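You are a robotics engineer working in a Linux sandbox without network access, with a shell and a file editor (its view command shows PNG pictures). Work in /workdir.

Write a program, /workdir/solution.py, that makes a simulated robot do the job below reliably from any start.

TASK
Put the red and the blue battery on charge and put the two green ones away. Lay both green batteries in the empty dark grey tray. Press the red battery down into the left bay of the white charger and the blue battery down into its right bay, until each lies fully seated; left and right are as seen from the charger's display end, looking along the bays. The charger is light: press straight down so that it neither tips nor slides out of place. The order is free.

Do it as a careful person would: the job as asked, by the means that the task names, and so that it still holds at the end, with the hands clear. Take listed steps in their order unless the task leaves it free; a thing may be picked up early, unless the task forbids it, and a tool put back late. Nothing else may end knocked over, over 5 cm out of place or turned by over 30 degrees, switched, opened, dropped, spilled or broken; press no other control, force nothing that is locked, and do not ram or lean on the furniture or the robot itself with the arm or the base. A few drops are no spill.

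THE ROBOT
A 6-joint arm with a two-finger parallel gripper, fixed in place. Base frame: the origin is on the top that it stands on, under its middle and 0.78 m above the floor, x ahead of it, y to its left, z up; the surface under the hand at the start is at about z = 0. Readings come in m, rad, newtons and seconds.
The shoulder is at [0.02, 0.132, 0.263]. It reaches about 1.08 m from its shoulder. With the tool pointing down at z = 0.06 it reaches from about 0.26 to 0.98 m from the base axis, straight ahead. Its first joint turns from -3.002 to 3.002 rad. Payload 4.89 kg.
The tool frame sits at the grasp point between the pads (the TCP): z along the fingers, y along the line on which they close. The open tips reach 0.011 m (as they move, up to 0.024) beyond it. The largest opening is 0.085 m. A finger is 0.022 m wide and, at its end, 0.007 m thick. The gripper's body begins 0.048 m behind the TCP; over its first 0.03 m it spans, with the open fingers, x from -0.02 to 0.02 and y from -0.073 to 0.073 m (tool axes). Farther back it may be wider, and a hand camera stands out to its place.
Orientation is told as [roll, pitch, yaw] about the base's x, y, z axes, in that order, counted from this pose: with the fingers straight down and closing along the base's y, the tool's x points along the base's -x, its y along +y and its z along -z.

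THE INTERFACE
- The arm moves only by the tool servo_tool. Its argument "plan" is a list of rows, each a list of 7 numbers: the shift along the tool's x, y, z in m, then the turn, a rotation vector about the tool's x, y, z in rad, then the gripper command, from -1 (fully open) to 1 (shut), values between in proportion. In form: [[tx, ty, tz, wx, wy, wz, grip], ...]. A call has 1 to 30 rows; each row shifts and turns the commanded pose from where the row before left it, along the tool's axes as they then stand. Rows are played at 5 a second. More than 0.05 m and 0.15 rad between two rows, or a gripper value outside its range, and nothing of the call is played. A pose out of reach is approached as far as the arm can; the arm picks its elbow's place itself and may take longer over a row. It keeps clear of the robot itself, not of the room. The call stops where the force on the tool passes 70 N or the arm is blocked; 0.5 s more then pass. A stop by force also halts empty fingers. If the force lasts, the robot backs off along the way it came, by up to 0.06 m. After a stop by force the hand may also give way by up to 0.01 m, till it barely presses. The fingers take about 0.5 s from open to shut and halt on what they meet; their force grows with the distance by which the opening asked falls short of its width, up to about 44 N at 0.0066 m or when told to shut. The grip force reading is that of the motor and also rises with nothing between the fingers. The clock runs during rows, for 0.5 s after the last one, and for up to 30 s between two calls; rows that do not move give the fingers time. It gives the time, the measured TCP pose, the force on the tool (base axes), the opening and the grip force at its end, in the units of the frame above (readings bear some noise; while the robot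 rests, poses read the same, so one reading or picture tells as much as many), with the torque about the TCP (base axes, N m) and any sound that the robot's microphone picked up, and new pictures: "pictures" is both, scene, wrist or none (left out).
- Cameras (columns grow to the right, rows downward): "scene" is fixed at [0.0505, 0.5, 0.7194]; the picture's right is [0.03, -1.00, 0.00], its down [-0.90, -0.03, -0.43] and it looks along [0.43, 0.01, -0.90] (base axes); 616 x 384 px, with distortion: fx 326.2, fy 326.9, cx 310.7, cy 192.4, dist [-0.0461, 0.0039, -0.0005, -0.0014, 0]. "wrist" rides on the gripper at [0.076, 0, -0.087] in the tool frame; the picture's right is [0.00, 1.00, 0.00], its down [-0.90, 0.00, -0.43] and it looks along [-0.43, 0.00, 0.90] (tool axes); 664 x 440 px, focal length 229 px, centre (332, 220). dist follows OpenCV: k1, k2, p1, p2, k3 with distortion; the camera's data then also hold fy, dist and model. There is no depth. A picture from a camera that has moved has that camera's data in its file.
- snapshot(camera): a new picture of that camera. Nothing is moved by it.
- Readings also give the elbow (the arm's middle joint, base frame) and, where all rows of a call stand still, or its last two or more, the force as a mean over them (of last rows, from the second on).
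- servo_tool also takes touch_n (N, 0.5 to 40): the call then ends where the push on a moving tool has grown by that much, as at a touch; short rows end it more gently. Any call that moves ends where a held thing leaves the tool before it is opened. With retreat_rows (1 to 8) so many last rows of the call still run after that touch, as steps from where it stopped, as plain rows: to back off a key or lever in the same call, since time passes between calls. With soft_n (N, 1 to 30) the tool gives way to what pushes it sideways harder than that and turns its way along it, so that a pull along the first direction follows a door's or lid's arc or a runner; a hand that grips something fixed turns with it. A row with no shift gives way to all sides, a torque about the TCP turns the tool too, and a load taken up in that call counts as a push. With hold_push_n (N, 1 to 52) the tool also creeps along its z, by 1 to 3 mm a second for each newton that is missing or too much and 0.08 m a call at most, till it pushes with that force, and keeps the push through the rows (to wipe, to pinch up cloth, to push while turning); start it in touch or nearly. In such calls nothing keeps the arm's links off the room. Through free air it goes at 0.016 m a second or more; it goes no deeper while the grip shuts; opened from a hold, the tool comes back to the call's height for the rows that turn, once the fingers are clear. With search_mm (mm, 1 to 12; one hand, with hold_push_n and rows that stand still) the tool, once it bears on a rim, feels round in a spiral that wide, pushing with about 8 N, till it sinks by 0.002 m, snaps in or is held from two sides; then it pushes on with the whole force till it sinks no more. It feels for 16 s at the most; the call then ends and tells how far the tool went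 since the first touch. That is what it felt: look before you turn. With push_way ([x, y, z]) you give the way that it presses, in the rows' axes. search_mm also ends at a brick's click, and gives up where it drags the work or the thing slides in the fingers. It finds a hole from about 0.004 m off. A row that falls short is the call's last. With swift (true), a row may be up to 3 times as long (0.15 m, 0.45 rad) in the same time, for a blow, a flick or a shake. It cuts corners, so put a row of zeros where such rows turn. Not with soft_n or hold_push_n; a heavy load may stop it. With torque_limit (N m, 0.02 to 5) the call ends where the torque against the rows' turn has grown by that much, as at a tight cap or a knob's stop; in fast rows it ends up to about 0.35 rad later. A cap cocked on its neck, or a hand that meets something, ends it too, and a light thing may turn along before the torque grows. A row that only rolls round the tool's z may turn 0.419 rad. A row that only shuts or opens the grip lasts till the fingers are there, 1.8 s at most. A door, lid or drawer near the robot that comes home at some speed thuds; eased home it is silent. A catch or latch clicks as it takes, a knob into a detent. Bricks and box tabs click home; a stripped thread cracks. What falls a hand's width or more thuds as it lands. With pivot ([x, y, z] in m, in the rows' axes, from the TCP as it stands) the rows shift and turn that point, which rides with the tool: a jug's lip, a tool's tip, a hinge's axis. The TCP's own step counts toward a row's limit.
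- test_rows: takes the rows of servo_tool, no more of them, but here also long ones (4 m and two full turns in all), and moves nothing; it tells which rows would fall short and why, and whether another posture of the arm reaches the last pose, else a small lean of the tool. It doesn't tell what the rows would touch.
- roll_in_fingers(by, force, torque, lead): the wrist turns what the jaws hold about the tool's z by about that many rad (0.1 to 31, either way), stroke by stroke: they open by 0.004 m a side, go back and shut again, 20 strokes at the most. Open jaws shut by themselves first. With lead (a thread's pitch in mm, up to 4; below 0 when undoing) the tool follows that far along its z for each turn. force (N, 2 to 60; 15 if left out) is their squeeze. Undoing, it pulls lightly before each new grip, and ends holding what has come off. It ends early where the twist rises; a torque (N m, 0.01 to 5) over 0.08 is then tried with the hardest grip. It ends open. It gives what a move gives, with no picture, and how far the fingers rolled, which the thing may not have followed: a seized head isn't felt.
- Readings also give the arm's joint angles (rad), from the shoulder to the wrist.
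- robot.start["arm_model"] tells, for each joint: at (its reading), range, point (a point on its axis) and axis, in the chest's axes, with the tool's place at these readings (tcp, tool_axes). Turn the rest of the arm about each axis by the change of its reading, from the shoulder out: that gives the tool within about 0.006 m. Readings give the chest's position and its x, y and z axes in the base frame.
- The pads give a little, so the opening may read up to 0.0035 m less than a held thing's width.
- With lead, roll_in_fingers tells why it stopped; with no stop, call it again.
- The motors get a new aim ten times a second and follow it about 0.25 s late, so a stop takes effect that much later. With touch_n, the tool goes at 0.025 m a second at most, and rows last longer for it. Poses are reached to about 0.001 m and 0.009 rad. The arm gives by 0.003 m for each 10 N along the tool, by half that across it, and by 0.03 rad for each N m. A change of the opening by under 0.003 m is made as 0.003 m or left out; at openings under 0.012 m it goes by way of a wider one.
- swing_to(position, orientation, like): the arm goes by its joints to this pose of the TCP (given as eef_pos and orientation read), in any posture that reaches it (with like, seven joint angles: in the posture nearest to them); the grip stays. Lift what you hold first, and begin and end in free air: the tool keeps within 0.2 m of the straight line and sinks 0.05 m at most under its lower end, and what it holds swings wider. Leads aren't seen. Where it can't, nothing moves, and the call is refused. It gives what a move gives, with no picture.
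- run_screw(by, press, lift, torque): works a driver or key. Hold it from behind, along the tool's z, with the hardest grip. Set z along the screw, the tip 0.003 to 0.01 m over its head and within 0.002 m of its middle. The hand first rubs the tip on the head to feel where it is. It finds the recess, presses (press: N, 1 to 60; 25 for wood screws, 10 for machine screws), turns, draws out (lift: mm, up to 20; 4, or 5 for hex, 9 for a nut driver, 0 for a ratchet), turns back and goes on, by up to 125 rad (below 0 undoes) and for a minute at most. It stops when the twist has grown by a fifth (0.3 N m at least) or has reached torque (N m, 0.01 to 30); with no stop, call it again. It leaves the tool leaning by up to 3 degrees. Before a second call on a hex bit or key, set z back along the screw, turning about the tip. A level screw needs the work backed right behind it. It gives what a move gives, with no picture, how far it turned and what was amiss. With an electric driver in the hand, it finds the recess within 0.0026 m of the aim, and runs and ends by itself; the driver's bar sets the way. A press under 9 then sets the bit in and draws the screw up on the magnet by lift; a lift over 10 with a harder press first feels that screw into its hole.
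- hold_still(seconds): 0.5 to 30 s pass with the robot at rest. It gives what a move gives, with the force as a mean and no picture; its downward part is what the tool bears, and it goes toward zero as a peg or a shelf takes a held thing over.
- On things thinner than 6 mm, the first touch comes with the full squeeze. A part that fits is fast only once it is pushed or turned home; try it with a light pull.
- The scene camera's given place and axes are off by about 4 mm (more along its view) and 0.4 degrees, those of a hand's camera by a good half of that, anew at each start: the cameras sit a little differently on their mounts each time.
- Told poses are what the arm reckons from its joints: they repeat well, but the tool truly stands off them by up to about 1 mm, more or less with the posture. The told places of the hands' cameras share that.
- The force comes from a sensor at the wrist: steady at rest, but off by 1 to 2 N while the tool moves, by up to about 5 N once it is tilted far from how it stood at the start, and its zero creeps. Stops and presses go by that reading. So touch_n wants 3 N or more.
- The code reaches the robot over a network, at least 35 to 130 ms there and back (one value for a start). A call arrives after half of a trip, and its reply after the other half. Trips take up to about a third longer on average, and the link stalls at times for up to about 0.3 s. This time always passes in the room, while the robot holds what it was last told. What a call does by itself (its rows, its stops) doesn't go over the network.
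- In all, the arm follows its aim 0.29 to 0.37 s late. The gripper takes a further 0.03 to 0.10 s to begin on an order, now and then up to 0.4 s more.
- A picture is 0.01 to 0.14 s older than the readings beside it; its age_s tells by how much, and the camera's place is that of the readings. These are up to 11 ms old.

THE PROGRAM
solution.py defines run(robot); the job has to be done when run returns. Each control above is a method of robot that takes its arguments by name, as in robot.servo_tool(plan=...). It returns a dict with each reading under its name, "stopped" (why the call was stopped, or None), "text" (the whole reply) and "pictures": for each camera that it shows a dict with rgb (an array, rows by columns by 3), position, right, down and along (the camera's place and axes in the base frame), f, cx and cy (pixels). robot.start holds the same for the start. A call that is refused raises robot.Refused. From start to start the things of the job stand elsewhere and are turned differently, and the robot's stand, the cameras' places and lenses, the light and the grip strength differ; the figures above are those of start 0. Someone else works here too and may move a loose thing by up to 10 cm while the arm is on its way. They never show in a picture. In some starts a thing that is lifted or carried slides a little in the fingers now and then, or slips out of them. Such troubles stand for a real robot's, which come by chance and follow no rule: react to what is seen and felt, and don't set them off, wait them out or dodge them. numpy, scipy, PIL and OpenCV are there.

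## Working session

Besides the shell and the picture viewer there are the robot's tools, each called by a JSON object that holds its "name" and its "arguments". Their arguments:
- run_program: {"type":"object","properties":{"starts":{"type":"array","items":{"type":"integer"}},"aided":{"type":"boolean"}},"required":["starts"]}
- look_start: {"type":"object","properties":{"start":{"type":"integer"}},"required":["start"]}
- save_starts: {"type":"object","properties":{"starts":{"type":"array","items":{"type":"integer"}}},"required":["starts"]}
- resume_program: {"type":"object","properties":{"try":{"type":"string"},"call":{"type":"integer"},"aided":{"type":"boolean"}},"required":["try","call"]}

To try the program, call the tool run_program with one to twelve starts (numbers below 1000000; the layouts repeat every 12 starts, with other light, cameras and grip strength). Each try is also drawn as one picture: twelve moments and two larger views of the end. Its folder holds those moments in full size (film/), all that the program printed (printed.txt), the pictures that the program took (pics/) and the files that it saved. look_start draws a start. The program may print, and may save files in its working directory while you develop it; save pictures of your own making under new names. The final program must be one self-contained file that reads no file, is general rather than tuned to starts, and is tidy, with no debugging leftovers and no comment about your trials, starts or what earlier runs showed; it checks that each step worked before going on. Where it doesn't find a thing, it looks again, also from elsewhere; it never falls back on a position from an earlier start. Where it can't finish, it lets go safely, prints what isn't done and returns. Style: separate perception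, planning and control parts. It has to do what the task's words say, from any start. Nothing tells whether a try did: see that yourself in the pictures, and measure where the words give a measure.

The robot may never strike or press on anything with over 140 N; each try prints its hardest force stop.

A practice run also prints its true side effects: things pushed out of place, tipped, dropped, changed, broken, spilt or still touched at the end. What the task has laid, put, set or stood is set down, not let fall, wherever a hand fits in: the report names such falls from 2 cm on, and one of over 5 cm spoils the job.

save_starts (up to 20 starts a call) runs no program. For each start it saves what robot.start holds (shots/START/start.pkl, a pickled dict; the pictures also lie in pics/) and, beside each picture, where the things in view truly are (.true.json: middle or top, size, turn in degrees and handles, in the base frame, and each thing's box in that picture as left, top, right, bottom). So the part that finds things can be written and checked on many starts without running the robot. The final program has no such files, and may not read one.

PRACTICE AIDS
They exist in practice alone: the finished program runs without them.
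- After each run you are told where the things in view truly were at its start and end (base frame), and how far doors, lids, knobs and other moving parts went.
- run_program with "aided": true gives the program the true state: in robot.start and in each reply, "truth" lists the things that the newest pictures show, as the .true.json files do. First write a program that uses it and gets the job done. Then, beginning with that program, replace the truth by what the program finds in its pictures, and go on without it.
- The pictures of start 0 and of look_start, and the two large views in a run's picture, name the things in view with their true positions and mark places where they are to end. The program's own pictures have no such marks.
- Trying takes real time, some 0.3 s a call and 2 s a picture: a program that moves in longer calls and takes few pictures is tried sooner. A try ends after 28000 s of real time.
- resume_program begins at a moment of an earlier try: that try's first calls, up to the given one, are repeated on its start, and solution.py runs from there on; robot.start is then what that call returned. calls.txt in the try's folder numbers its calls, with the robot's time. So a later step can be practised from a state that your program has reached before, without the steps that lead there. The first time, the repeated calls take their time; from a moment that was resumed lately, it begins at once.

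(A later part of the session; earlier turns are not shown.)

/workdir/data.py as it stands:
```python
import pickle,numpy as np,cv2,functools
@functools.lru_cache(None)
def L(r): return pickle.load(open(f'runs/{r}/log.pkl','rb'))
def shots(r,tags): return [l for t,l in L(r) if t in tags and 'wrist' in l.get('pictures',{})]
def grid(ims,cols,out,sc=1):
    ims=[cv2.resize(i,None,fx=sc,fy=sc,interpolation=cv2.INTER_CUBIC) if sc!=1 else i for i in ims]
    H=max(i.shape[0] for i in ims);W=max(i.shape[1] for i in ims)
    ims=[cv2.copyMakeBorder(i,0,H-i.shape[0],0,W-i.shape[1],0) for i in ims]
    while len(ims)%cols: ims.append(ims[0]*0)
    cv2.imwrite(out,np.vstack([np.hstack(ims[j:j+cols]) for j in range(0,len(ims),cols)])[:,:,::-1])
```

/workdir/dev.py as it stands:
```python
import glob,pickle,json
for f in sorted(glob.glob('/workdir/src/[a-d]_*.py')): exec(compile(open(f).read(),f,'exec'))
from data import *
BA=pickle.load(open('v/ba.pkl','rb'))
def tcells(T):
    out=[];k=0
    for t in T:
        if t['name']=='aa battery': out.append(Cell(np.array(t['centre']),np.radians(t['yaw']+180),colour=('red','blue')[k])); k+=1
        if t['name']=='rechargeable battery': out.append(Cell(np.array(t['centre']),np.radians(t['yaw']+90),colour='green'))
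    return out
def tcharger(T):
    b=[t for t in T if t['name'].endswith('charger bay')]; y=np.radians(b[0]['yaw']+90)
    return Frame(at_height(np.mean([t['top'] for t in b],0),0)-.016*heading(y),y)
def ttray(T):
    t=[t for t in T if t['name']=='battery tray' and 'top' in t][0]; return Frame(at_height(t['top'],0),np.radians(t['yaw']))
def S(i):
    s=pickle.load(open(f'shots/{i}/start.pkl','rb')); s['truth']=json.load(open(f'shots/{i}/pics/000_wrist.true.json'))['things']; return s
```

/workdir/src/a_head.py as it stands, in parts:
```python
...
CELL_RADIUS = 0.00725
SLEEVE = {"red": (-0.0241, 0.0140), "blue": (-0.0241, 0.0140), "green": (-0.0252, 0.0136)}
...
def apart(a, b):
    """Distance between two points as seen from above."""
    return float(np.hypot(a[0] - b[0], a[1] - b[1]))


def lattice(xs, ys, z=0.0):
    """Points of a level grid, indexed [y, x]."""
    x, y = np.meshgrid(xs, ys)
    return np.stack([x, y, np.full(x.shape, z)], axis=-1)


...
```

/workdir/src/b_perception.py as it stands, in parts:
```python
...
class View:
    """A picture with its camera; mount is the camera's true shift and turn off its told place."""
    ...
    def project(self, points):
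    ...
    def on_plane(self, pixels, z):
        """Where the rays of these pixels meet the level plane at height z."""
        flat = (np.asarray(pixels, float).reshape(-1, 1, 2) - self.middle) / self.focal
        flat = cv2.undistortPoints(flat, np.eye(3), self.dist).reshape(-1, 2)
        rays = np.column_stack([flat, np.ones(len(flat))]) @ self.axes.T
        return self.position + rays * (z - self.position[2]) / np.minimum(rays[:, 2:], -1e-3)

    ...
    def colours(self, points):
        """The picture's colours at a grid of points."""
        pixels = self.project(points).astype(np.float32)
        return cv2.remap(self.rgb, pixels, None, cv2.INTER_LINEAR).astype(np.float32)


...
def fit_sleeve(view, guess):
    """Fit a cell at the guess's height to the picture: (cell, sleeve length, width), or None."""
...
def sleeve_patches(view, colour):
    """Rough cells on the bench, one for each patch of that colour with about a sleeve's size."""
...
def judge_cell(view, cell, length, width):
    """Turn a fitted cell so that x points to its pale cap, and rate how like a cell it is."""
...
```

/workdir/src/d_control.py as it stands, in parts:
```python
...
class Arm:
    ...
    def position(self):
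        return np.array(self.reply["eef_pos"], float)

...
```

{"name": "run_program", "arguments": {"starts": [0,1,2,5], "aided": true}}

```text
start 0: the program ran to its end; ended at 996 s after 698 calls; force stops 0; side effects: none; picture: runs/017_start0/film.png
truly, at the start (base frame, m): rechargeable battery middle [-0.001, 0.833, 0.007], turned -30.0 degrees; battery tray top [0.185, 0.85, 0.003], turned -90.0 degrees; rechargeable battery middle [0.018, 0.667, 0.007], turned -105.0 degrees; aa battery middle [0.143, 0.729, 0.007], turned 160.0 degrees; left charger bay top [0.286, 0.748, 0.02], turned -90.0 degrees; aa battery middle [0.166, 0.629, 0.007], turned -40.0 degrees; right charger bay top [0.286, 0.712, 0.02], turned -90.0 degrees; copy key middle [0.35, 0.193, 0.036], slid to -0.0 (shut 0.0, open 0.002); back-up dock middle [0.375, 0.215, 0.017], turned -101.0 degrees; test key middle [0.201, 0.19, 0.043], slid to -0.0 (shut 0.0, open 0.002); cable tester middle [0.222, 0.195, 0.02], turned -77.0 degrees; cassette lid middle [0.255, 0.38, 0.052], turned to 0.0 degrees (shut 0.0, open 95.0); tape forward key middle [0.169, 0.335, 0.053], slid to -0.0 (shut 0.0, open 0.003); cassette recorder middle [0.27, 0.38, 0.025], turned -90.0 degrees; dock lead middle [0.466, 0.197, 0.007]; tape stop key middle [0.169, 0.365, 0.053], slid to -0.0 (shut 0.0, open 0.003)
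truly, at the end (base frame, m): rechargeable battery middle [-0.001, 0.833, 0.007], turned -30.0 degrees; battery tray top [0.185, 0.85, 0.003], turned -90.0 degrees; rechargeable battery middle [0.018, 0.667, 0.007], turned -105.0 degrees; aa battery middle [0.262, 0.755, 0.027], turned -180.0 degrees; left charger bay top [0.261, 0.754, 0.02], turned -90.0 degrees; aa battery middle [0.166, 0.629, 0.007], turned -40.0 degrees; right charger bay top [0.261, 0.718, 0.02], turned -90.0 degrees; battery charger middle [0.245, 0.736, 0.014], turned -90.0 degrees; studio mains switch middle [0.376, 0.91, 0.03], turned to 14.0 degrees (shut -14.0, open 14.0); drums cassette middle [0.242, 0.585, 0.005], turned -99.0 degrees; battery tray middle [0.185, 0.85, 0.007], turned -90.0 degrees; charger lead middle [0.369, 0.922, 0.003]; choir cassette middle [0.325, 0.518, 0.005], turned -69.0 degrees; red memory stick middle [0.433, 0.501, 0.004], turned -82.0 degrees; demo cassette middle [0.155, 0.54, 0.005], turned -77.0 degrees; black memory stick middle [0.445, 0.46, 0.004], turned -95.0 degrees
truly, parts that move: copy key slides from 0 (shut) to 2 (open) mm: -0 at the start, -0 to -0 on the way, -0 at the end; test key slides from 0 (shut) to 2 (open) mm: -0 at the start, -0 to -0 on the way, -0 at the end; cassette lid turns from 0 (shut) to 95 (open) degrees: 0 at the start, 0 to 0 on the way, 0 at the end; tape forward key slides from 0 (shut) to 3 (open) mm: -0 at the start, -0 to -0 on the way, -0 at the end; tape stop key slides from 0 (shut) to 3 (open) mm: -0 at the start, -0 to -0 on the way, -0 at the end; tape rewind key slides from 0 (shut) to 3 (open) mm: -0 at the start, -0 to -0 on the way, -0 at the end; tape play key slides from 0 (shut) to 3 (open) mm: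 -0 at the start, -0 to -0 on the way, -0 at the end; studio mains switch turns from -14 (shut) to 14 (open) degrees: 14 at the start, 14 to 14 on the way, 14 at the end
0 C(0.012, 0.018, 0, 0.057) a(13,17,31;4) => True 1 t74-138 a(16,20,27;0)
  setup: the battery slipped out of the fingers
Setback: the battery slipped out of the fingers.
1 C(0.016, -0.018, 0, 0.057) a(16,-18,27;-2) => True 2 t217-360 a(11,19,27;-5)
Setback: the battery slipped out of the fingers.
2 C(-0.027, 0, 90, 0.05) a(-29,0,27;91) => True 2 t509-746 a(9,19,27;0)
Setback: the red battery does not show in its bay.
3 C(0.016, 0.026, 10, 0.062) a(17,20,32;9) => True 2 t895-996 a(7,20,27;4)

start 1: the program ran to its end; ended at 987 s after 696 calls; force stops 0; side effects: none; picture: runs/017_start1/film.png
truly, at the start (base frame, m): rechargeable battery middle [0.542, 0.574, 0.007], turned -138.0 degrees; battery tray top [0.732, 0.47, 0.003], turned -135.0 degrees; rechargeable battery middle [0.473, 0.514, 0.007], turned 76.0 degrees; aa battery middle [0.64, 0.425, 0.007], turned -71.0 degrees; left charger bay top [0.731, 0.327, 0.02], turned -135.0 degrees; aa battery middle [0.545, 0.337, 0.007], turned -25.0 degrees; right charger bay top [0.706, 0.301, 0.02], turned -135.0 degrees; tape rewind key middle [0.42, 0.181, 0.053], slid to -0.0 (shut 0.0, open 0.003); tape play key middle [0.399, 0.16, 0.053], slid to -0.0 (shut 0.0, open 0.003); cassette lid middle [0.449, 0.088, 0.052], turned to 0.0 degrees (shut 0.0, open 95.0); tape stop key middle [0.378, 0.139, 0.053], slid to -0.0 (shut 0.0, open 0.003); tape forward key middle [0.356, 0.117, 0.053], slid to -0.0 (shut 0.0, open 0.003); cassette recorder middle [0.46, 0.078, 0.025], turned -135.0 degrees; demo cassette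 middle [0.491, 0.272, 0.005], turned -122.0 degrees; drums cassette middle [0.585, 0.243, 0.005], turned -144.0 degrees; choir cassette middle [0.596, 0.136, 0.005], turned -114.0 degrees
truly, at the end (base frame, m): rechargeable battery middle [0.542, 0.574, 0.007], turned -138.0 degrees; battery tray top [0.732, 0.47, 0.003], turned -135.0 degrees; rechargeable battery middle [0.473, 0.514, 0.007], turned 76.0 degrees; aa battery middle [0.713, 0.347, 0.027], turned 139.0 degrees; left charger bay top [0.714, 0.346, 0.02], turned -131.0 degrees; aa battery middle [0.545, 0.337, 0.007], turned -25.0 degrees; right charger bay top [0.69, 0.319, 0.02], turned -131.0 degrees; battery charger middle [0.69, 0.343, 0.014], turned -131.0 degrees; studio mains switch middle [0.909, 0.378, 0.03], turned to 14.0 degrees (shut -14.0, open 14.0); drums cassette middle [0.585, 0.243, 0.005], turned -144.0 degrees; battery tray middle [0.732, 0.47, 0.007], turned -135.0 degrees; charger lead middle [0.91, 0.391, 0.003]; choir cassette middle [0.596, 0.136, 0.005], turned -114.0 degrees; red memory stick middle [0.66, 0.048, 0.004], turned -127.0 degrees; demo cassette middle [0.491, 0.272, 0.005], turned -122.0 degrees; black memory stick middle [0.64, 0.011, 0.004], turned -140.0 degrees
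truly, parts that move: tape rewind key slides from 0 (shut) to 3 (open) mm: -0 at the start, -0 to -0 on the way, -0 at the end; tape play key slides from 0 (shut) to 3 (open) mm: -0 at the start, -0 to -0 on the way, -0 at the end; cassette lid turns from 0 (shut) to 95 (open) degrees: 0 at the start, 0 to 0 on the way, 0 at the end; tape stop key slides from 0 (shut) to 3 (open) mm: -0 at the start, -0 to -0 on the way, -0 at the end; tape forward key slides from 0 (shut) to 3 (open) mm: -0 at the start, -0 to -0 on the way, -0 at the end; studio mains switch turns from -14 (shut) to 14 (open) degrees: 14 at the start, 14 to 14 on the way, 14 at the end; top pedestal drawer slides from 0 (shut) to 455 (open) mm: 0 at the start, 0 to 0 on the way, 0 at the end
0 C(-0.01, 0.018, 0, 0.068) a(-25,8,32;16) => True 1 t73-210 a(16,19,27;0)
1 C(-0.055, 0.018, 0, 0.068) a(-54,19,27;0) => True 1 t385-476 a(6,20,27;1)
2 C(0.003, 0.018, 0, 0.068) a(6,18,31;1) => True 1 t652-744 a(10,18,27;1)
3 C(-0.02, 0.018, 0, 0.068) a(-25,12,34;-0) => True 1 t876-986 a(8,20,27;2)

start 2: the program ran to its end; ended at 3055 s after 1990 calls; force stops 0; side effects: none; picture: runs/017_start2/film.png
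truly, at the start (base frame, m): rechargeable battery middle [0.511, 0.639, 0.007], turned 25.0 degrees; battery tray top [0.732, 0.47, 0.003], turned -135.0 degrees; rechargeable battery middle [0.474, 0.494, 0.007], turned -141.0 degrees; aa battery middle [0.597, 0.423, 0.007], turned -162.0 degrees; left charger bay top [0.731, 0.327, 0.02], turned -135.0 degrees; aa battery middle [0.512, 0.363, 0.007], turned 161.0 degrees; right charger bay top [0.706, 0.301, 0.02], turned -135.0 degrees; tape rewind key middle [0.42, 0.181, 0.053], slid to -0.0 (shut 0.0, open 0.003); demo cassette middle [0.491, 0.272, 0.005], turned -122.0 degrees; tape play key middle [0.399, 0.16, 0.053], slid to -0.0 (shut 0.0, open 0.003); tape stop key middle [0.378, 0.139, 0.053], slid to -0.0 (shut 0.0, open 0.003); drums cassette middle [0.585, 0.243, 0.005], turned -144.0 degrees; tape forward key middle [0.356, 0.117, 0.053], slid to -0.0 (shut 0.0, open 0.003); cassette lid middle [0.449, 0.088, 0.052], turned to 0.0 degrees (shut 0.0, open 95.0); battery charger middle [0.707, 0.325, 0.014], turned -135.0 degrees; cassette recorder middle [0.46, 0.078, 0.025], turned -135.0 degrees
truly, at the end (base frame, m): rechargeable battery middle [0.511, 0.639, 0.007], turned 25.0 degrees; battery tray top [0.732, 0.47, 0.003], turned -135.0 degrees; rechargeable battery middle [0.474, 0.494, 0.007], turned -141.0 degrees; aa battery middle [0.592, 0.237, 0.016], turned 168.0 degrees; left charger bay top [0.739, 0.322, 0.02], turned -135.0 degrees; aa battery middle [0.512, 0.363, 0.007], turned 161.0 degrees; right charger bay top [0.714, 0.297, 0.02], turned -135.0 degrees; battery charger middle [0.715, 0.321, 0.014], turned -135.0 degrees; drums cassette middle [0.585, 0.243,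 0.005], turned -144.0 degrees; choir cassette middle [0.596, 0.136, 0.005], turned -114.0 degrees; red memory stick middle [0.66, 0.048, 0.004], turned -127.0 degrees; demo cassette middle [0.491, 0.272, 0.005], turned -122.0 degrees; battery tray middle [0.732, 0.47, 0.007], turned -135.0 degrees; studio mains switch middle [0.909, 0.378, 0.03], turned to 14.0 degrees (shut -14.0, open 14.0); black memory stick middle [0.64, 0.011, 0.004], turned -140.0 degrees; charger lead middle [0.92, 0.387, 0.003]
truly, parts that move: tape rewind key slides from 0 (shut) to 3 (open) mm: -0 at the start, -0 to -0 on the way, -0 at the end; tape play key slides from 0 (shut) to 3 (open) mm: -0 at the start, -0 to -0 on the way, -0 at the end; tape stop key slides from 0 (shut) to 3 (open) mm: -0 at the start, -0 to -0 on the way, -0 at the end; tape forward key slides from 0 (shut) to 3 (open) mm: -0 at the start, -0 to -0 on the way, -0 at the end; cassette lid turns from 0 (shut) to 95 (open) degrees: 0 at the start, 0 to 0 on the way, 0 at the end; studio mains switch turns from -14 (shut) to 14 (open) degrees: 14 at the start, 14 to 14 on the way, 14 at the end; top pedestal drawer slides from 0 (shut) to 455 (open) mm: 0 at the start, 0 to 0 on the way, 0 at the end
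0 C(0.016, 0, 0, 0.06) a(14,-1,31;-0) => True 1 t69-188 a(15,18,27;1)
Setback: the red battery could not be grasped.
Setback: the red battery could not be grasped.
Setback: the red battery could not be grasped.
1 C(-0.08, 0, 90, 0.028) a(-59,-1,7;90) => True 4 t285-2381 a(21,21,27;-0)
2 C(-0.085, 0, 0, 0.028) a(-74,-2,7;-0) => True 1 t2550-2617 a(22,18,27;-0)
Setback: the red battery was not found.
Setback: the red battery was not found.
Setback: the red battery was not found.
Setback: the red battery was not found.
Setback: the red battery was not found.
3 C(-0.03, -0.145, 30, 0.045)  => False 4 t2688-3055

start 5: the program ran to its end; ended at 867 s after 591 calls; force stops 0; side effects: none; picture: runs/017_start5/film.png
truly, at the start (base frame, m): rechargeable battery middle [0.011, 0.837, 0.007], turned 1.0 degrees; battery tray top [0.185, 0.85, 0.003], turned -90.0 degrees; rechargeable battery middle [0.02, 0.7, 0.007], turned -90.0 degrees; aa battery middle [0.155, 0.759, 0.007], turned 80.0 degrees; left charger bay top [0.286, 0.748, 0.02], turned -90.0 degrees; aa battery middle [0.153, 0.681, 0.007], turned -14.0 degrees; right charger bay top [0.286, 0.712, 0.02], turned -90.0 degrees; tape rewind key middle [0.169, 0.425, 0.053], slid to -0.0 (shut 0.0, open 0.003); tape play key middle [0.169, 0.395, 0.053], slid to -0.0 (shut 0.0, open 0.003); tape stop key middle [0.169, 0.365, 0.053], slid to -0.0 (shut 0.0, open 0.003); cassette lid middle [0.255, 0.38, 0.052], turned to 0.0 degrees (shut 0.0, open 95.0); tape forward key middle [0.169, 0.335, 0.053], slid to -0.0 (shut 0.0, open 0.003); cassette recorder middle [0.27, 0.38, 0.025], turned -90.0 degrees; demo cassette middle [0.155, 0.54, 0.005], turned -77.0 degrees; choir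 cassette middle [0.325, 0.518, 0.005], turned -69.0 degrees; drums cassette middle [0.242, 0.585, 0.005], turned -99.0 degrees
truly, at the end (base frame, m): rechargeable battery middle [0.209, 0.846, 0.01], turned 25.0 degrees; battery tray top [0.214, 0.855, 0.003], turned -88.0 degrees; rechargeable battery middle [0.164, 0.857, 0.016], turned 147.0 degrees; aa battery middle [0.155, 0.759, 0.007], turned 80.0 degrees; left charger bay top [0.286, 0.748, 0.02], turned -90.0 degrees; aa battery middle [0.153, 0.681, 0.007], turned -14.0 degrees; right charger bay top [0.286, 0.712, 0.02], turned -90.0 degrees; battery charger middle [0.27, 0.73, 0.014], turned -90.0 degrees; battery tray middle [0.214, 0.855, 0.007], turned -88.0 degrees; studio mains switch middle [0.376, 0.91, 0.03], turned to 14.0 degrees (shut -14.0, open 14.0); charger lead middle [0.375, 0.922, 0.003]; drums cassette middle [0.242, 0.585, 0.005], turned -99.0 degrees; demo cassette middle [0.155, 0.54, 0.005], turned -77.0 degrees; choir cassette middle [0.325, 0.518, 0.005], turned -69.0 degrees; red memory stick middle [0.433, 0.501, 0.004], turned -82.0 degrees; tape rewind key middle [0.169, 0.425, 0.053], slid to -0.0 (shut 0.0, open 0.003)
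truly, parts that move: tape rewind key slides from 0 (shut) to 3 (open) mm: -0 at the start, -0 to -0 on the way, -0 at the end; tape play key slides from 0 (shut) to 3 (open) mm: -0 at the start, -0 to -0 on the way, -0 at the end; tape stop key slides from 0 (shut) to 3 (open) mm: -0 at the start, -0 to -0 on the way, -0 at the end; cassette lid turns from 0 (shut) to 95 (open) degrees: 0 at the start, 0 to 0 on the way, 0 at the end; tape forward key slides from 0 (shut) to 3 (open) mm: -0 at the start, -0 to -0 on the way, -0 at the end; studio mains switch turns from -14 (shut) to 14 (open) degrees: 14 at the start, 14 to 14 on the way, 14 at the end
0 G(-0.037, 0, 0, 0.056, 'green') a(-32,-91,7;-100) => True 1 t80-210 r(-1,-18,10;179) r(-0,26,10;-180) a(-32,-91,7;-100)
1 G(0, 0.02, 90, 0.056, 'green') r(-4,-5,10;119) r(16,27,10;-178) a(-32,-94,7;-100) => True 1 t286-326 r(-4,-4,10;119) r(16,27,10;-179) a(-32,-94,7;-100)
Setback: the green battery was not found.
Setback: the green battery was not found.
Setback: the green battery was not found.
Setback: the green battery was not found.
Setback: the green battery was not found.
2 G(-0.02, 0, 0, 0.056, 'green') r(7,-10,10;115) r(-38,1,16;-123) a(-47,-97,7;-100) => False 4 t425-867 r(7,-10,10;115) r(-38,1,16;-123) a(-47,-97,7;-100)
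```

```bash
cd /workdir && python3 - <<'EOF'
import cv2,sys
from data import grid
ims=[cv2.imread(f'/workdir/runs/017_start{s}/s{k}_a.jpg')[:,:,::-1] for s,k in ((2,1),(2,3),(5,2),(5,0))]
grid(ims,2,'/workdir/v/sc2.png')
EOF
awk '/ t28[5-9] /{f=1} f' runs/017_start2/trace.txt | head -110 | cut -c1-170
```

```text
#201 t285 [0.7614, 0.38, 0.0898] [-0.001, 0.0, 0.782] F [-0.1, 0.1, -0.7] op 0.0853 PIC 
> charge (red)
 > locate_charger ()
  #202 t286 [0.7614, 0.38, 0.0897] [-0.001, 0.0, 0.782] F [0.1, 0.0, -0.5] op 0.0853  
  #203 t287 [0.7614, 0.3788, 0.0907] [-0.001, 0.0, 0.782] F [0.4, -0.5, -0.8] op 0.0853  
  #204 t288 [0.7614, 0.3788, 0.0906] [-0.002, 0.0, 0.784] F [0.3, -0.5, -0.7] op 0.0853 PIC 
  #205 t288 [0.7614, 0.3788, 0.0906] [-0.002, 0.0, 0.784] F [0.2, -0.7, -0.9] op 0.0853 PIC 
 < locate_charger view
 > pick (red)
  > locate_cell (red)
   #206 t290 [0.7614, 0.3789, 0.0906] [-0.002, 0.0, 0.784] F [0.3, -0.6, -0.7] op 0.0853  
   #207 t291 [0.7049, 0.4358, 0.0893] [-0.003, 0.0, 0.782] F [0.5, -0.3, -0.5] op 0.0853  
   #208 t292 [0.7049, 0.4359, 0.0893] [-0.002, 0.0, 0.782] F [0.6, -0.4, -0.5] op 0.0853 PIC 
   #209 t293 [0.7049, 0.4358, 0.0893] [-0.002, 0.0, 0.782] F [0.7, -0.4, -0.4] op 0.0853  
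   #210 t294 [0.7197, 0.4219, 0.0908] [0.0, 0.0, 0.784] F [-0.2, -0.2, -0.5] op 0.0853  
   #211 t295 [0.7194, 0.422, 0.0907] [-0.002, 0.0, 0.784] F [-0.4, -0.2, -0.4] op 0.0853 PIC 
   #212 t296 [0.7194, 0.422, 0.0907] [-0.002, 0.0, 0.784] F [-0.2, 0.0, -0.4] op 0.0853  
   #213 t297 [0.5947, 0.43, 0.1897] [-0.003, -0.004, 0.48] F [-0.1, -0.5, -0.2] op 0.0853  
   #214 t298 [0.5951, 0.4301, 0.1896] [-0.003, 0.0, 0.482] F [0.0, -0.5, -0.3] op 0.0853 PIC 
   #215 t299 [0.5951, 0.4301, 0.1897] [-0.003, 0.0, 0.482] F [0.2, -0.4, -0.4] op 0.0853  
   #216 t301 [0.733, 0.4027, 0.0899] [-0.002, 0.0, 0.482] F [0.1, -0.1, -0.1] op 0.0853  
   #217 t302 [0.7327, 0.4029, 0.09] [-0.003, 0.0, 0.482] F [-0.1, -0.1, -0.1] op 0.0853 PIC 
   #218 t303 [0.7327, 0.4029, 0.09] [-0.003, 0.0, 0.482] F [-0.2, -0.2, -0.2] op 0.0853  
   #219 t307 [0.5955, 0.4308, 0.1907] [-0.005, 0.004, 2.578] F [0.5, 0.2, -0.7] op 0.0853  
   #220 t308 [0.5957, 0.4308, 0.1906] [-0.005, 0.002, 2.576] F [0.7, 0.2, -0.8] op 0.0853 PIC 
   #221 t309 [0.5957, 0.4308, 0.1906] [-0.005, 0.002, 2.576] F [0.7, 0.1, -0.5] op 0.0853  
   #222 t316 [0.5954, 0.4306, 0.1902] [0.003, -0.002, -1.616] F [1.2, 0.3, 0.0] op 0.0853  
   #223 t316 [0.5954, 0.4306, 0.1902] [0.004, -0.002, -1.613] F [1.0, 0.3, -0.2] op 0.0853 PIC 
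   #224 t318 [0.5954, 0.4306, 0.1902] [0.004, -0.002, -1.613] F [0.8, 0.3, -0.3] op 0.0853  
   #225 t319 [0.496, 0.5294, 0.1902] [0.007, -0.005, -1.416] F [0.5, -0.2, -0.4] op 0.0853  
   #226 t320 [0.4962, 0.5292, 0.1901] [0.006, -0.004, -1.417] F [0.4, -0.3, -0.6] op 0.0853 PIC 
   #227 t321 [0.4963, 0.5292, 0.1901] [0.006, -0.004, -1.417] F [0.6, -0.4, -0.6] op 0.0853  
   #228 t325 [0.4961, 0.5291, 0.19] [0.0, 0.0, 0.693] F [0.0, -0.4, -0.4] op 0.0853  
   #229 t326 [0.4961, 0.5291, 0.19] [-0.002, 0.0, 0.689] F [-0.1, 0.0, -0.2] op 0.0853 PIC 
   #230 t327 [0.4961, 0.5291, 0.19] [-0.002, 0.0, 0.689] F [0.0, -0.3, -0.5] op 0.0853  
   #231 t330 [0.723, 0.4172, 0.0906] [-0.002, 0.0, 0.689] F [0.4, -0.5, -0.2] op 0.0853  
   #232 t332 [0.7239, 0.4164, 0.0905] [-0.002, 0.0, 0.689] F [-0.1, 0.1, -0.6] op 0.0853 PIC 
   #233 t333 [0.7239, 0.4164, 0.0905] [-0.002, 0.0, 0.689] F [0.0, 0.2, -0.5] op 0.0853  
   #234 t336 [0.4958, 0.53, 0.1893] [0.001, 0.007, 2.786] F [1.2, 0.0, -0.2] op 0.0853  
   #235 t337 [0.4961, 0.53, 0.1892] [0.001, 0.007, 2.784] F [1.2, -0.1, -0.2] op 0.0853 PIC 
   #236 t338 [0.4961, 0.53, 0.1892] [0.001, 0.007, 2.784] F [1.1, 0.3, 0.0] op 0.0853  
   #237 t340 [0.6936, 0.5282, 0.1904] [-0.002, 0.001, 2.634] F [0.5, 0.1, -0.5] op 0.0853  
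   #238 t341 [0.6935, 0.5283, 0.1904] [-0.004, 0.003, 2.634] F [0.6, -0.1, -0.4] op 0.0853 PIC 
   #239 t342 [0.6935, 0.5283, 0.1903] [-0.004, 0.003, 2.634] F [0.4, -0.1, -0.3] op 0.0853  
   #240 t346 [0.6946, 0.53, 0.1899] [-0.007, 0.0, 0.536] F [0.2, -0.5, 0.2] op 0.0853  
   #241 t347 [0.6946, 0.53, 0.19] [-0.007, 0.0, 0.538] F [0.1, -0.3, 0.1] op 0.0853 PIC 
   #242 t348 [0.6946, 0.53, 0.19] [-0.007, 0.0, 0.538] F [0.1, -0.3, 0.3] op 0.0853  
   #243 t350 [0.7302, 0.407, 0.0901] [-0.004, 0.0, 0.529] F [0.3, 0.2, -0.9] op 0.0853  
   #244 t351 [0.7302, 0.4071, 0.0903] [-0.004, 0.0, 0.531] F [0.4, 0.0, -0.8] op 0.0853 PIC 
   #245 t352 [0.7302, 0.4071, 0.0903] [-0.004, 0.0, 0.531] F [0.3, 0.1, -0.7] op 0.0853  
   #246 t356 [0.6939, 0.5297, 0.1893] [0.005, 0.0, -1.564] F [0.7, -0.5, -0.7] op 0.0853  
   #247 t356 [0.6941, 0.5295, 0.1895] [0.005, 0.0, -1.562] F [0.9, -0.4, -0.7] op 0.0853 PIC 
   #248 t358 [0.6941, 0.5295, 0.1895] [0.005, 0.0, -1.562] F [0.8, -0.4, -0.5] op 0.0853  
   #249 t360 [0.496, 0.331, 0.1897] [0.005, 0.002, -1.695] F [0.3, -0.1, -0.4] op 0.0853  
   #250 t361 [0.4964, 0.3315, 0.1897] [0.004, -0.002, -1.693] F [0.4, 0.0, -0.4] op 0.0853 PIC 
   #251 t362 [0.4964, 0.3315, 0.1898] [0.004, -0.002, -1.693] F [0.4, 0.1, -0.4] op 0.0853  
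   #252 t364 [0.6566, 0.2897, 0.0904] [0.0, -0.002, -1.693] F [0.0, 0.1, 0.1] op 0.0853  
   #253 t364 [0.6561, 0.2899, 0.0906] [0.003, -0.002, -1.693] F [0.2, 0.2, 0.0] op 0.0853 PIC 
   #254 t366 [0.6562, 0.2899, 0.0906] [0.003, -0.002, -1.693] F [0.1, 0.4, 0.1] op 0.0853  
   #255 t369 [0.4961, 0.3321, 0.1888] [0.002, -0.005, 0.396] F [0.7, -0.3, -0.3] op 0.0853  
   #256 t370 [0.4964, 0.3321, 0.1888] [0.002, -0.003, 0.395] F [0.5, -0.4, -0.4] op 0.0853 PIC 
   #257 t371 [0.4964, 0.3321, 0.1888] [0.002, -0.003, 0.395] F [0.5, -0.3, -0.4] op 0.0853  
   #258 t373 [0.7363, 0.3977, 0.0904] [0.002, 0.0, 0.395] F [0.2, -0.5, -0.1] op 0.0853  
   #259 t374 [0.736, 0.3977, 0.0908] [0.002, -0.004, 0.394] F [-0.1, -1.0, -0.4] op 0.0853 PIC 
   #260 t375 [0.736, 0.3977, 0.0907] [0.002, -0.004, 0.394] F [0.0, -0.8, -0.5] op 0.0853  
   #261 t379 [0.4968, 0.3301, 0.1895] [0.002, 0.004, 2.503] F [-0.2, 0.0, -0.4] op 0.0853  
   #262 t380 [0.4971, 0.3302, 0.1895] [0.002, 0.004, 2.501] F [0.0, -0.1, -0.5] op 0.0853 PIC 
   #263 t381 [0.4971, 0.3302, 0.1895] [0.002, 0.004, 2.501] F [-0.1, 0.3, -0.1] op 0.0853  
   #264 t383 [0.6037, 0.4133, 0.0898] [0.005, 0.003, 2.501] F [0.1, -0.3, -1.0] op 0.0853  
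   #265 t384 [0.6034, 0.4129, 0.0898] [0.002, 0.003, 2.501] F [-0.2, -0.4, -0.8] op 0.0853 PIC 
   #266 t385 [0.6034, 0.4129, 0.0899] [0.002, 0.003, 2.501] F [-0.1, -0.1, -0.9] op 0.0853 PIC 
  < locate_cell (red([0.665  0.3675 0.0073] 45 L0.50), view)
  > take (red([0.665  0.3675 0.0073] 45 L0.50), Grasp(offset=array([0.0015, 0.006 , 0.    ]), by_ends=True, opening=0.0615, merit=np.float32(-8.4650004e-05)))
   #267 t386 [0.6615, 0.373, 0.09] [0.004, 0.0, 2.361] F [0.2, 0.3, -0.3] op 0.0853  
   #268 t387 [0.6614, 0.373, 0.0899] [0.004, 0.002, 2.361] F [0.0, 0.4, -0.6] op 0.062  
   #269 t389 [0.6623, 0.3728, 0.0573] [0.004, 0.002, 2.361] F [0.3, 0.0, 0.0] op 0.062  
   #270 t390 [0.6623, 0.3728, 0.0573] [0.004, 0.002, 2.361] F [0.2, 0.0, -0.2] op 0.062 PIC 
  < take False
  > locate_cell (red)
   #271 t391 [0.6621, 0.3728, 0.0901] [0.002, 0.002, 2.361] F [0.3, 0.0, -0.8] op 0.062  
   #272 t392 [0.6622, 0.3728, 0.0901] [0.002, 0.002, 2.361] F [0.1, -0.3, -0.7] op 0.0853  
   #273 t394 [0.6114, 0.4213, 0.0894] [0.0, 0.005, 2.361] F [0.5, -0.2, -0.3] op 0.0853  
   #274 t394 [0.6117, 0.421, 0.0894] [0.002, 0.002, 2.362] F [0.4, 0.0, -0.3] op 0.0853 PIC 
   #275 t395 [0.6117, 0.421, 0.0894] [0.002, 0.002, 2.362] F [0.5, -0.1, -0.3] op 0.0853 PIC 
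  < locate_cell (red([0.6648 0.3675 0.0073] 45 L0.39), view)
  > take (red([0.6648 0.3675 0.0073] 45 L0.39), Grasp(offset=array([0.01  , 0.0015, 0.    ]), by_ends=False, opening=0.025500000000000002, merit=np.float32(-0.0052800006)
   #276 t398 [0.6711, 0.3759, 0.0914] [0.001, -0.001, 0.785] F [0.3, 0.1, -0.6] op 0.0853  
   #277 t400 [0.6711, 0.3759, 0.0913] [0.001, -0.001, 0.785] F [0.2, 0.3, -0.4] op 0.0256  
   #278 t402 [0.6705, 0.3754, 0.0566] [0.001, 0.0, 0.785] F [0.3, 0.6, 0.0] op 0.0256  
   #279 t403 [0.6707, 0.3754, 0.0569] [0.001, -0.001, 0.785] F [0.4, 0.3, 0.0] op 0.0256 PIC 
   #280 t405 [0.6708, 0.3756, 0.0451] [0.001, -0.001, 0.785] F [0.3, 0.7, 0.4] op 0.0256  stopped in row 6: the force on the tool changed by
  < take False
  > locate_cell (red)
   #281 t406 [0.6696, 0.3752, 0.0899] [0.001, -0.001, 0.785] F [0.2, 0.2, -0.5] op 0.0256  
   #282 t407 [0.6696, 0.3752, 0.0897] [0.001, 0.0, 0.785] F [0.2, 0.2, -0.6] op 0.0848  
   #283 t408 [0.7189, 0.4216, 0.0901] [0.002, 0.001, 0.785] F [0.0, 0.0, 0.0] op 0.0848  
   #284 t409 [0.7186, 0.4213, 0.0902] [0.002, -0.002, 0.785] F [0.1, 0.0, -0.1] op 0.0848 PIC 
   #285 t410 [0.7186, 0.4213, 0.0902] [0.002, -0.002, 0.785] F [0.1, 0.1, -0.1] op 0.0848  
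   #286 t412 [0.5951, 0.4306, 0.19] [0.002, -0.003, 0.483] F [1.1, -0.2, -0.1] op 0.0848  
   #287 t413 [0.5957, 0.4307, 0.1899] [0.002, -0.002, 0.485] F [0.9, -0.2, -0.3] op 0.0848 PIC 
   #288 t414 [0.5957, 0.4307, 0.1899] [0.002, -0.002, 0.485] F [1.1, -0.3, -0.5] op 0.0848  
   #289 t416 [0.7329, 0.4023, 0.0902] [0.002, 0.0, 0.483] F [0.1, 0.0, 0.2] op 0.0848  
   #290 t417 [0.7325, 0.4025, 0.0903] [0.002, -0.002, 0.483] F [0.2, 0.0, 0.2] op 0.0848 PIC 
   #291 t418 [0.7325, 0.4025, 0.0903] [0.002, -0.002, 0.483] F [0.1, 0.0, 0.3] op 0.0848  
   #292 t422 [0.5949, 0.4303, 0.1894] [-0.005, 0.004, 2.576] F [0.8, -0.7, -0.3] op 0.0848  
   #293 t422 [0.5951, 0.4303, 0.1892] [-0.005, 0.002, 2.574] F [0.5, -0.6, -0.5] op 0.0848 PIC 
   #294 t424 [0.5951, 0.4303, 0.1892] [-0.005, 0.002, 2.574] F [0.9, -0.8, -0.6] op 0.0848  
   #295 t430 [0.5949, 0.4303, 0.1889] [0.002, 0.0, -1.618] F [0.6, 0.1, -0.3] op 0.0848  
   #296 t431 [0.5948, 0.4303, 0.1887] [0.002, 0.0, -1.616] F [0.9, 0.2, -0.2] op 0.0848 PIC 
   #297 t432 [0.5948, 0.4303, 0.1887] [0.002, 0.0, -1.616] F [0.6, 0.3, 0.1] op 0.0848  
```

View /workdir/v/sc2.png

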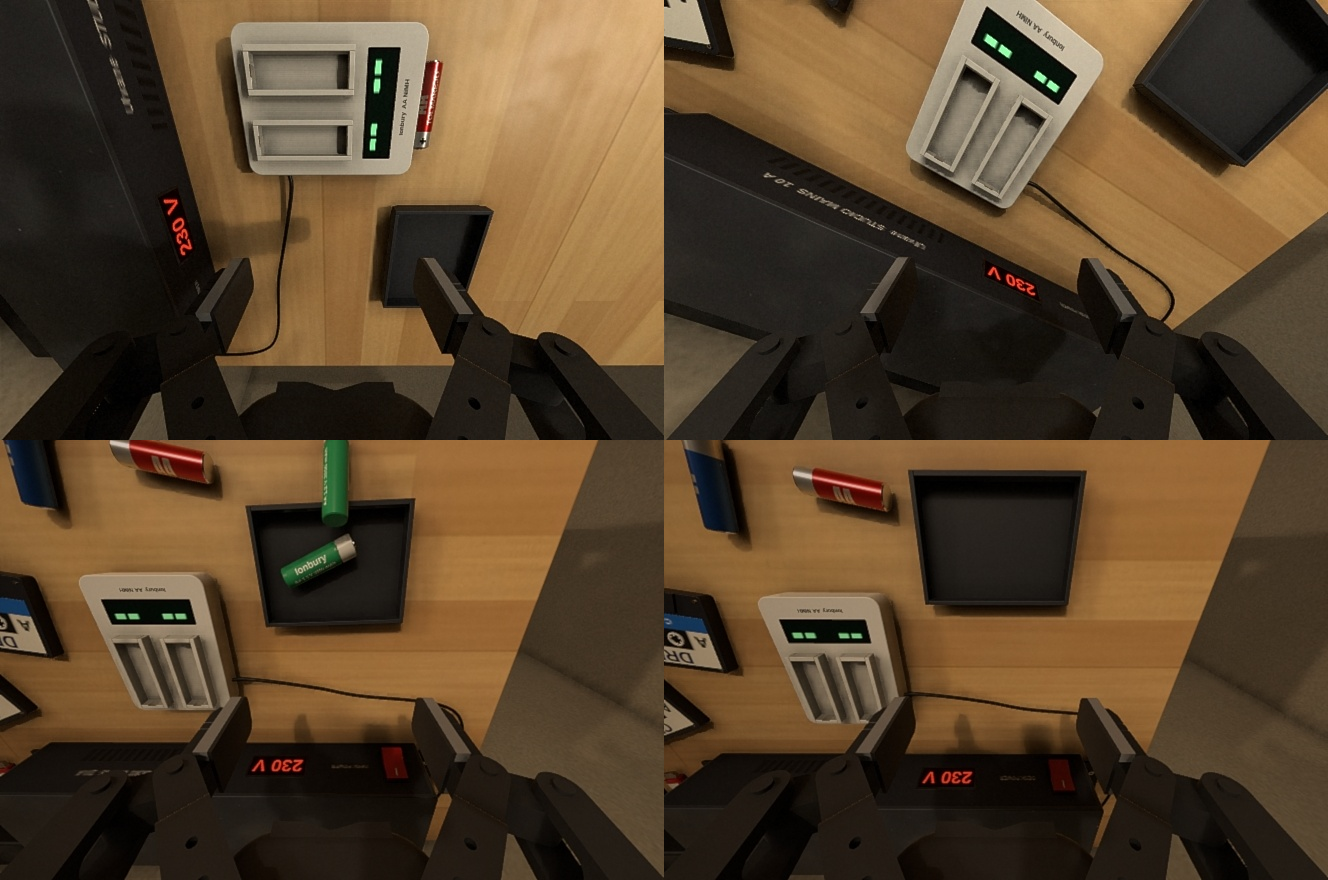

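```bash
cd /workdir && nproc && cat > feat.py <<'EOF'
from dev import *
import sys,os
from multiprocessing import Pool
cv2.setNumThreads(1)
def T(l):
    t=l.get('truth') or []
    return t['things'] if isinstance(t,dict) else t
def work(r):
    log=L(r); m=log[0][1].get('mount'); out=[]; seen=set()
    if m is None: m=np.zeros(6)
    for k,(t,l) in enumerate(log):
        if 'wrist' not in l.get('pictures',{}) or l['opening']<0.08: continue
        tc=[]
        for x in T(l):
            if x['name'].endswith(' battery'): tc.append((x['name'][0],np.array(x['centre'])))
        key=(tuple(np.round(np.array(l['eef_pos'])/0.01)),round(l['orientation'][2]*5),tuple(tuple(np.round(c/0.004)) for _,c in tc))
        if key in seen: continue
        seen.add(key)
        out.append(dict(r=r,k=k,pic=l['pictures']['wrist'],m=m,op=l['opening'],tc=tc,eef=l['eef_pos'],tag=t))
    return out
if __name__=='__main__':
    rs=[d[5:] for p in sys.argv[1:] for d in sorted(glob.glob(f'runs/{p}_*'))]
    with Pool(4) as p: V=sum(p.map(work,rs),[])
    print(len(V)); pickle.dump(V,open('v/views.pkl','wb'))
EOF
python3 feat.py 014 015 016 017
cat > ev.py <<'EOF'
from dev import *
from multiprocessing import Pool
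cv2.setNumThreads(1)
V=pickle.load(open('v/views.pkl','rb'))
def crop(view,o,txt):
    im=view.colours(lattice(o[0]+np.linspace(-.04,.04,120),o[1]-np.linspace(-.04,.04,120),CELL_RADIUS)).astype(np.uint8).copy()
    for i,t in enumerate(txt): cv2.putText(im,t,(1,9+i*106),0,.33,(255,255,0),1)
    return im
def work(i):
    v=V[i]; view=View(v['pic'],v['m'],v['op']); res=[]
    cs=[]
    for col in SLEEVE:
        for g in sleeve_patches(view,col):
            f=fit_sleeve(view,g)
            if f: cs.append((judge_cell(view,*f),f[1],f[2]))
    used=set()
    for n,c in v['tc']:
        p=view.on_plane(view.project(c),CELL_RADIUS)[0]
        m=[(j,x) for j,x in enumerate(cs) if (x[0].colour=='green')==(n=='r') and apart(x[0].origin,p)<0.018]
        used|={j for j,_ in m}
        if apart(c,view.position)<0.03 and view.position[2]<0.2:
            b=max([x for _,x in m],key=lambda x:x[0].likeness,default=None)
            res.append(('T',b[0].likeness if b else -1,i,crop(view,p,['%d L%.2f e%.0f'%(i,b[0].likeness,1000*apart(b[0].origin,p)),'%.0f x %.0f z%.0f'%(b[1]*1e3,b[2]*1e3,c[2]*1e3)] if b else ['%d none'%i]),apart(b[0].origin,p) if b else 1))
    for j,x in enumerate(cs):
        if j not in used and x[0].likeness>0.02: res.append(('F',x[0].likeness,i,crop(view,x[0].origin,['%d L%.2f d%.0f'%(i,x[0].likeness,1000*apart(x[0].origin,view.position)),'%s %.0f x %.0f'%(x[0].colour,x[1]*1e3,x[2]*1e3)]),apart(x[0].origin,view.position)))
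    return res
with Pool(8) as p: R=sum(p.map(work,range(len(V))),[])
Tt=sorted([r for r in R if r[0]=='T'],key=lambda r:r[1]); F=sorted([r for r in R if r[0]=='F'],key=lambda r:-r[1])
print(len(Tt),len(F),'true<.38',sum(r[1]<.38 for r in Tt),'err>5mm',sum(r[4]>.005 for r in Tt),'false near',[(round(r[1],2),r[2]) for r in F if r[4]<.06])
E=sorted(Tt[30:],key=lambda r:-r[4])
grid([r[3] for r in Tt[:30]+E[:10]+F[:30]],10,'v/ev.png')
EOF
time python3 ev.py
```

```text
2
705
344 33 true<.38 26 err>5mm 151 false near []
real	0m17.518s
user	0m29.872s
sys	0m3.920s
```

View /workdir/v/ev.png

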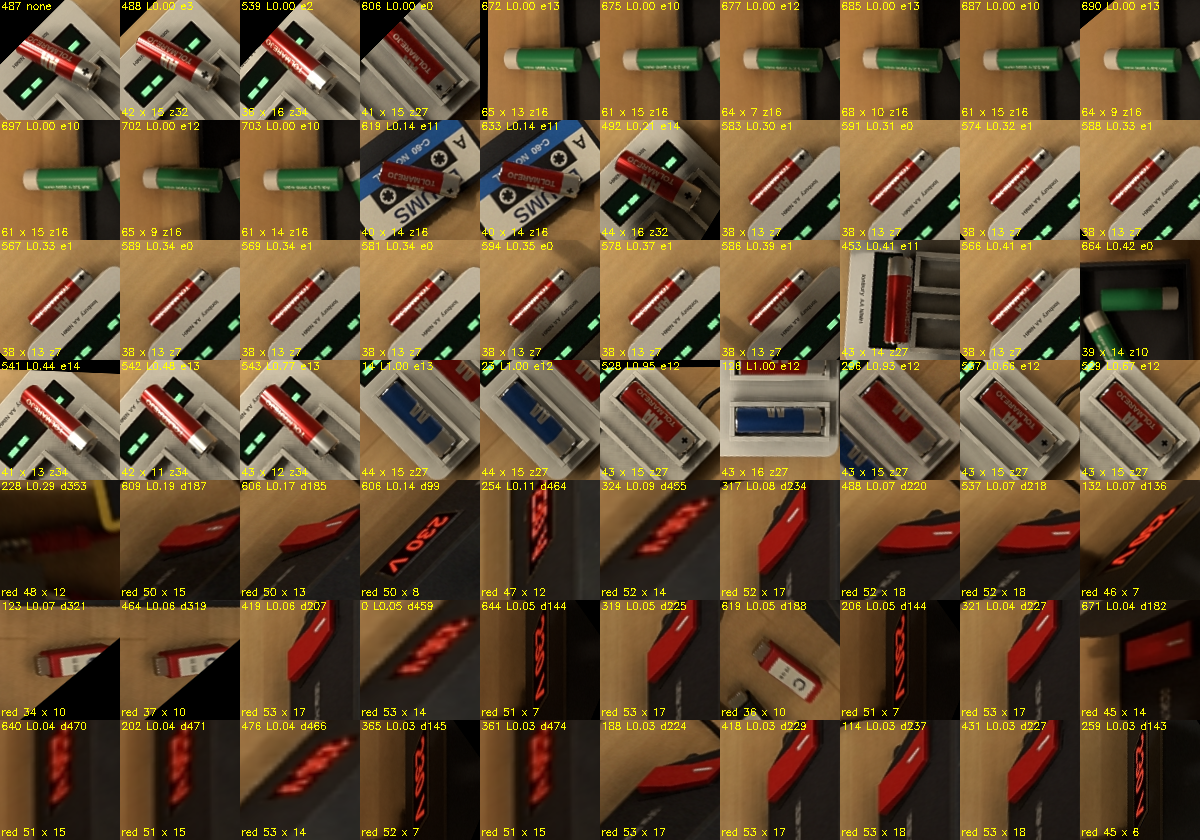

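```bash
cd /workdir && grep -m2 -A16 "> take_out" runs/017_start1/trace.txt | cut -c1-165 | head -24; grep -v '#' runs/017_start1/trace.txt | sed -n '/> take_out/,$p' | head -40 | cut -c1-150; python3 -c "
from dev import *
print([t for t in S(0)['truth'] if 'tray' in t['name']])"
```

```text
> take_out (red([0.7301 0.3276 0.0272] -46 L0.00))
 > take (red([0.7301 0.3276 0.0272] -46 L0.00), Grasp(offset=array([0., 0., 0.]), by_ends=True, opening=0.068, merit=0.0))
  #155 t216 [0.7298, 0.3267, 0.0899] [-0.002, 0.0, 0.773] F [-0.3, -0.9, -0.2] op 0.0851  
  #156 t218 [0.7297, 0.3267, 0.0898] [-0.002, 0.0, 0.775] F [-0.4, -0.6, -0.6] op 0.0685  
  #157 t219 [0.7299, 0.3278, 0.077] [0.0, 0.0, 0.775] F [0.0, -0.3, -0.1] op 0.0685  
  #158 t220 [0.73, 0.3278, 0.0772] [-0.002, 0.0, 0.775] F [0.2, -0.1, -0.1] op 0.0685 PIC 
  #159 t222 [0.7303, 0.3276, 0.0419] [0.0, 0.0, 0.775] F [-0.5, -0.3, 0.2] op 0.0685  
  #160 t224 [0.7304, 0.3275, 0.0422] [-0.003, 0.0, 0.775] F [-0.5, -0.4, 0.3] op 0.0592  
  > let_go ()
   #161 t225 [0.7304, 0.3275, 0.0421] [-0.003, 0.0, 0.775] F [-0.3, 0.2, -0.1] op 0.0656  
   #162 t226 [0.7301, 0.3275, 0.0682] [-0.003, -0.001, 0.775] F [0.1, 0.0, -0.2] op 0.0656  
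 < take False
 > take (red([0.7301 0.3276 0.0272] -46 L0.00), Grasp(offset=array([0., 0., 0.]), by_ends=False, opening=0.026, merit=0.0))
  #163 t227 [0.7301, 0.3275, 0.0897] [-0.003, -0.001, 0.775] F [-0.2, -0.6, -0.3] op 0.0656  
  #164 t230 [0.7301, 0.3278, 0.0899] [0.002, 0.0, -0.803] F [-0.3, -0.2, 0.0] op 0.0656  
  #165 t232 [0.7302, 0.3278, 0.0899] [0.002, 0.0, -0.801] F [-0.2, 0.1, -0.1] op 0.0256  
  #166 t233 [0.7304, 0.3279, 0.0774] [0.0, 0.0, -0.801] F [-0.5, -0.2, 0.2] op 0.0256  
--
> take_out (red([0.724  0.335  0.0272] -44 L0.00))
 > take (red([0.724  0.335  0.0272] -44 L0.00), Grasp(offset=array([0., 0., 0.]), by_ends=True, opening=0.068, merit=0.0))
  #346 t483 [0.7246, 0.3355, 0.0903] [-0.001, 0.002, 0.807] F [-0.1, -0.3, -0.2] op 0.0851  
  #347 t485 [0.7247, 0.3354, 0.0903] [-0.001, 0.002, 0.807] F [-0.1, -0.4, -0.2] op 0.0678  
  #348 t486 [0.7238, 0.3356, 0.0775] [-0.001, 0.003, 0.807] F [-0.4, -0.2, 0.1] op 0.0678  
  #349 t487 [0.7238, 0.3356, 0.0775] [-0.001, 0.002, 0.807] F [-0.5, -0.3, 0.0] op 0.0678 PIC 
> take_out (red([0.7301 0.3276 0.0272] -46 L0.00))
 > take (red([0.7301 0.3276 0.0272] -46 L0.00), Grasp(offset=array([0., 0., 0.]), by_ends=True, opening=0.068, merit=0.0))
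  > let_go ()
 < take False
 > take (red([0.7301 0.3276 0.0272] -46 L0.00), Grasp(offset=array([0., 0., 0.]), by_ends=False, opening=0.026, merit=0.0))
  > let_go ()
 < take False
 > take (red([0.7301 0.3276 0.0272] -46 L0.00), Grasp(offset=array([-0.016,  0.   ,  0.   ]), by_ends=False, opening=0.026, merit=0.0))
  > let_go ()
 < take False
 > take (red([0.7301 0.3276 0.0272] -46 L0.00), Grasp(offset=array([0.012, 0.   , 0.   ]), by_ends=False, opening=0.026, merit=0.0))
  > let_go ()
 < take False
> pick (red)
 > locate_cell (red)
 < locate_cell (red([0.7227 0.3345 0.0255] 134 L0.87), view)
 > take (red([0.7227 0.3345 0.0255] 134 L0.87), Grasp(offset=array([0., 0., 0.]), by_ends=False, opening=0.026, merit=0.0))
  > let_go ()
 < take False
 > locate_cell (red)
 < locate_cell (red([0.7226 0.3348 0.0255] 135 L0.72), view)
 > take (red([0.7226 0.3348 0.0255] 135 L0.72), Grasp(offset=array([0., 0., 0.]), by_ends=True, opening=0.068, merit=0.0))
 < take True
 > set_aside ()
  > carry ([0.6446 0.4841 0.    ])
  > carry ([0.5905 0.4308 0.    ])
  > set_down (0.0000)
  < set_down 0.0314
  > let_go ()
 > locate_cell (red)
 < locate_cell (red([0.5917 0.4332 0.0073] -43 L0.81), view)
 > take (red([0.5917 0.4332 0.0073] -43 L0.81), Grasp(offset=array([0., 0., 0.]), by_ends=False, opening=0.0285, merit=0.00428))
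 < take True
> carry ([ 0.6801  0.3771 -0.    ], (-0.7859))
> let_go ()
> charge (red)
 > locate_charger ()
 < locate_charger view
 > pick (red)
  > locate_cell (red)
[{'name': 'battery tray', 'top': [0.185, 0.85, 0.003], 'size': [0.09, 0.066], 'yaw': -90.0}]
```

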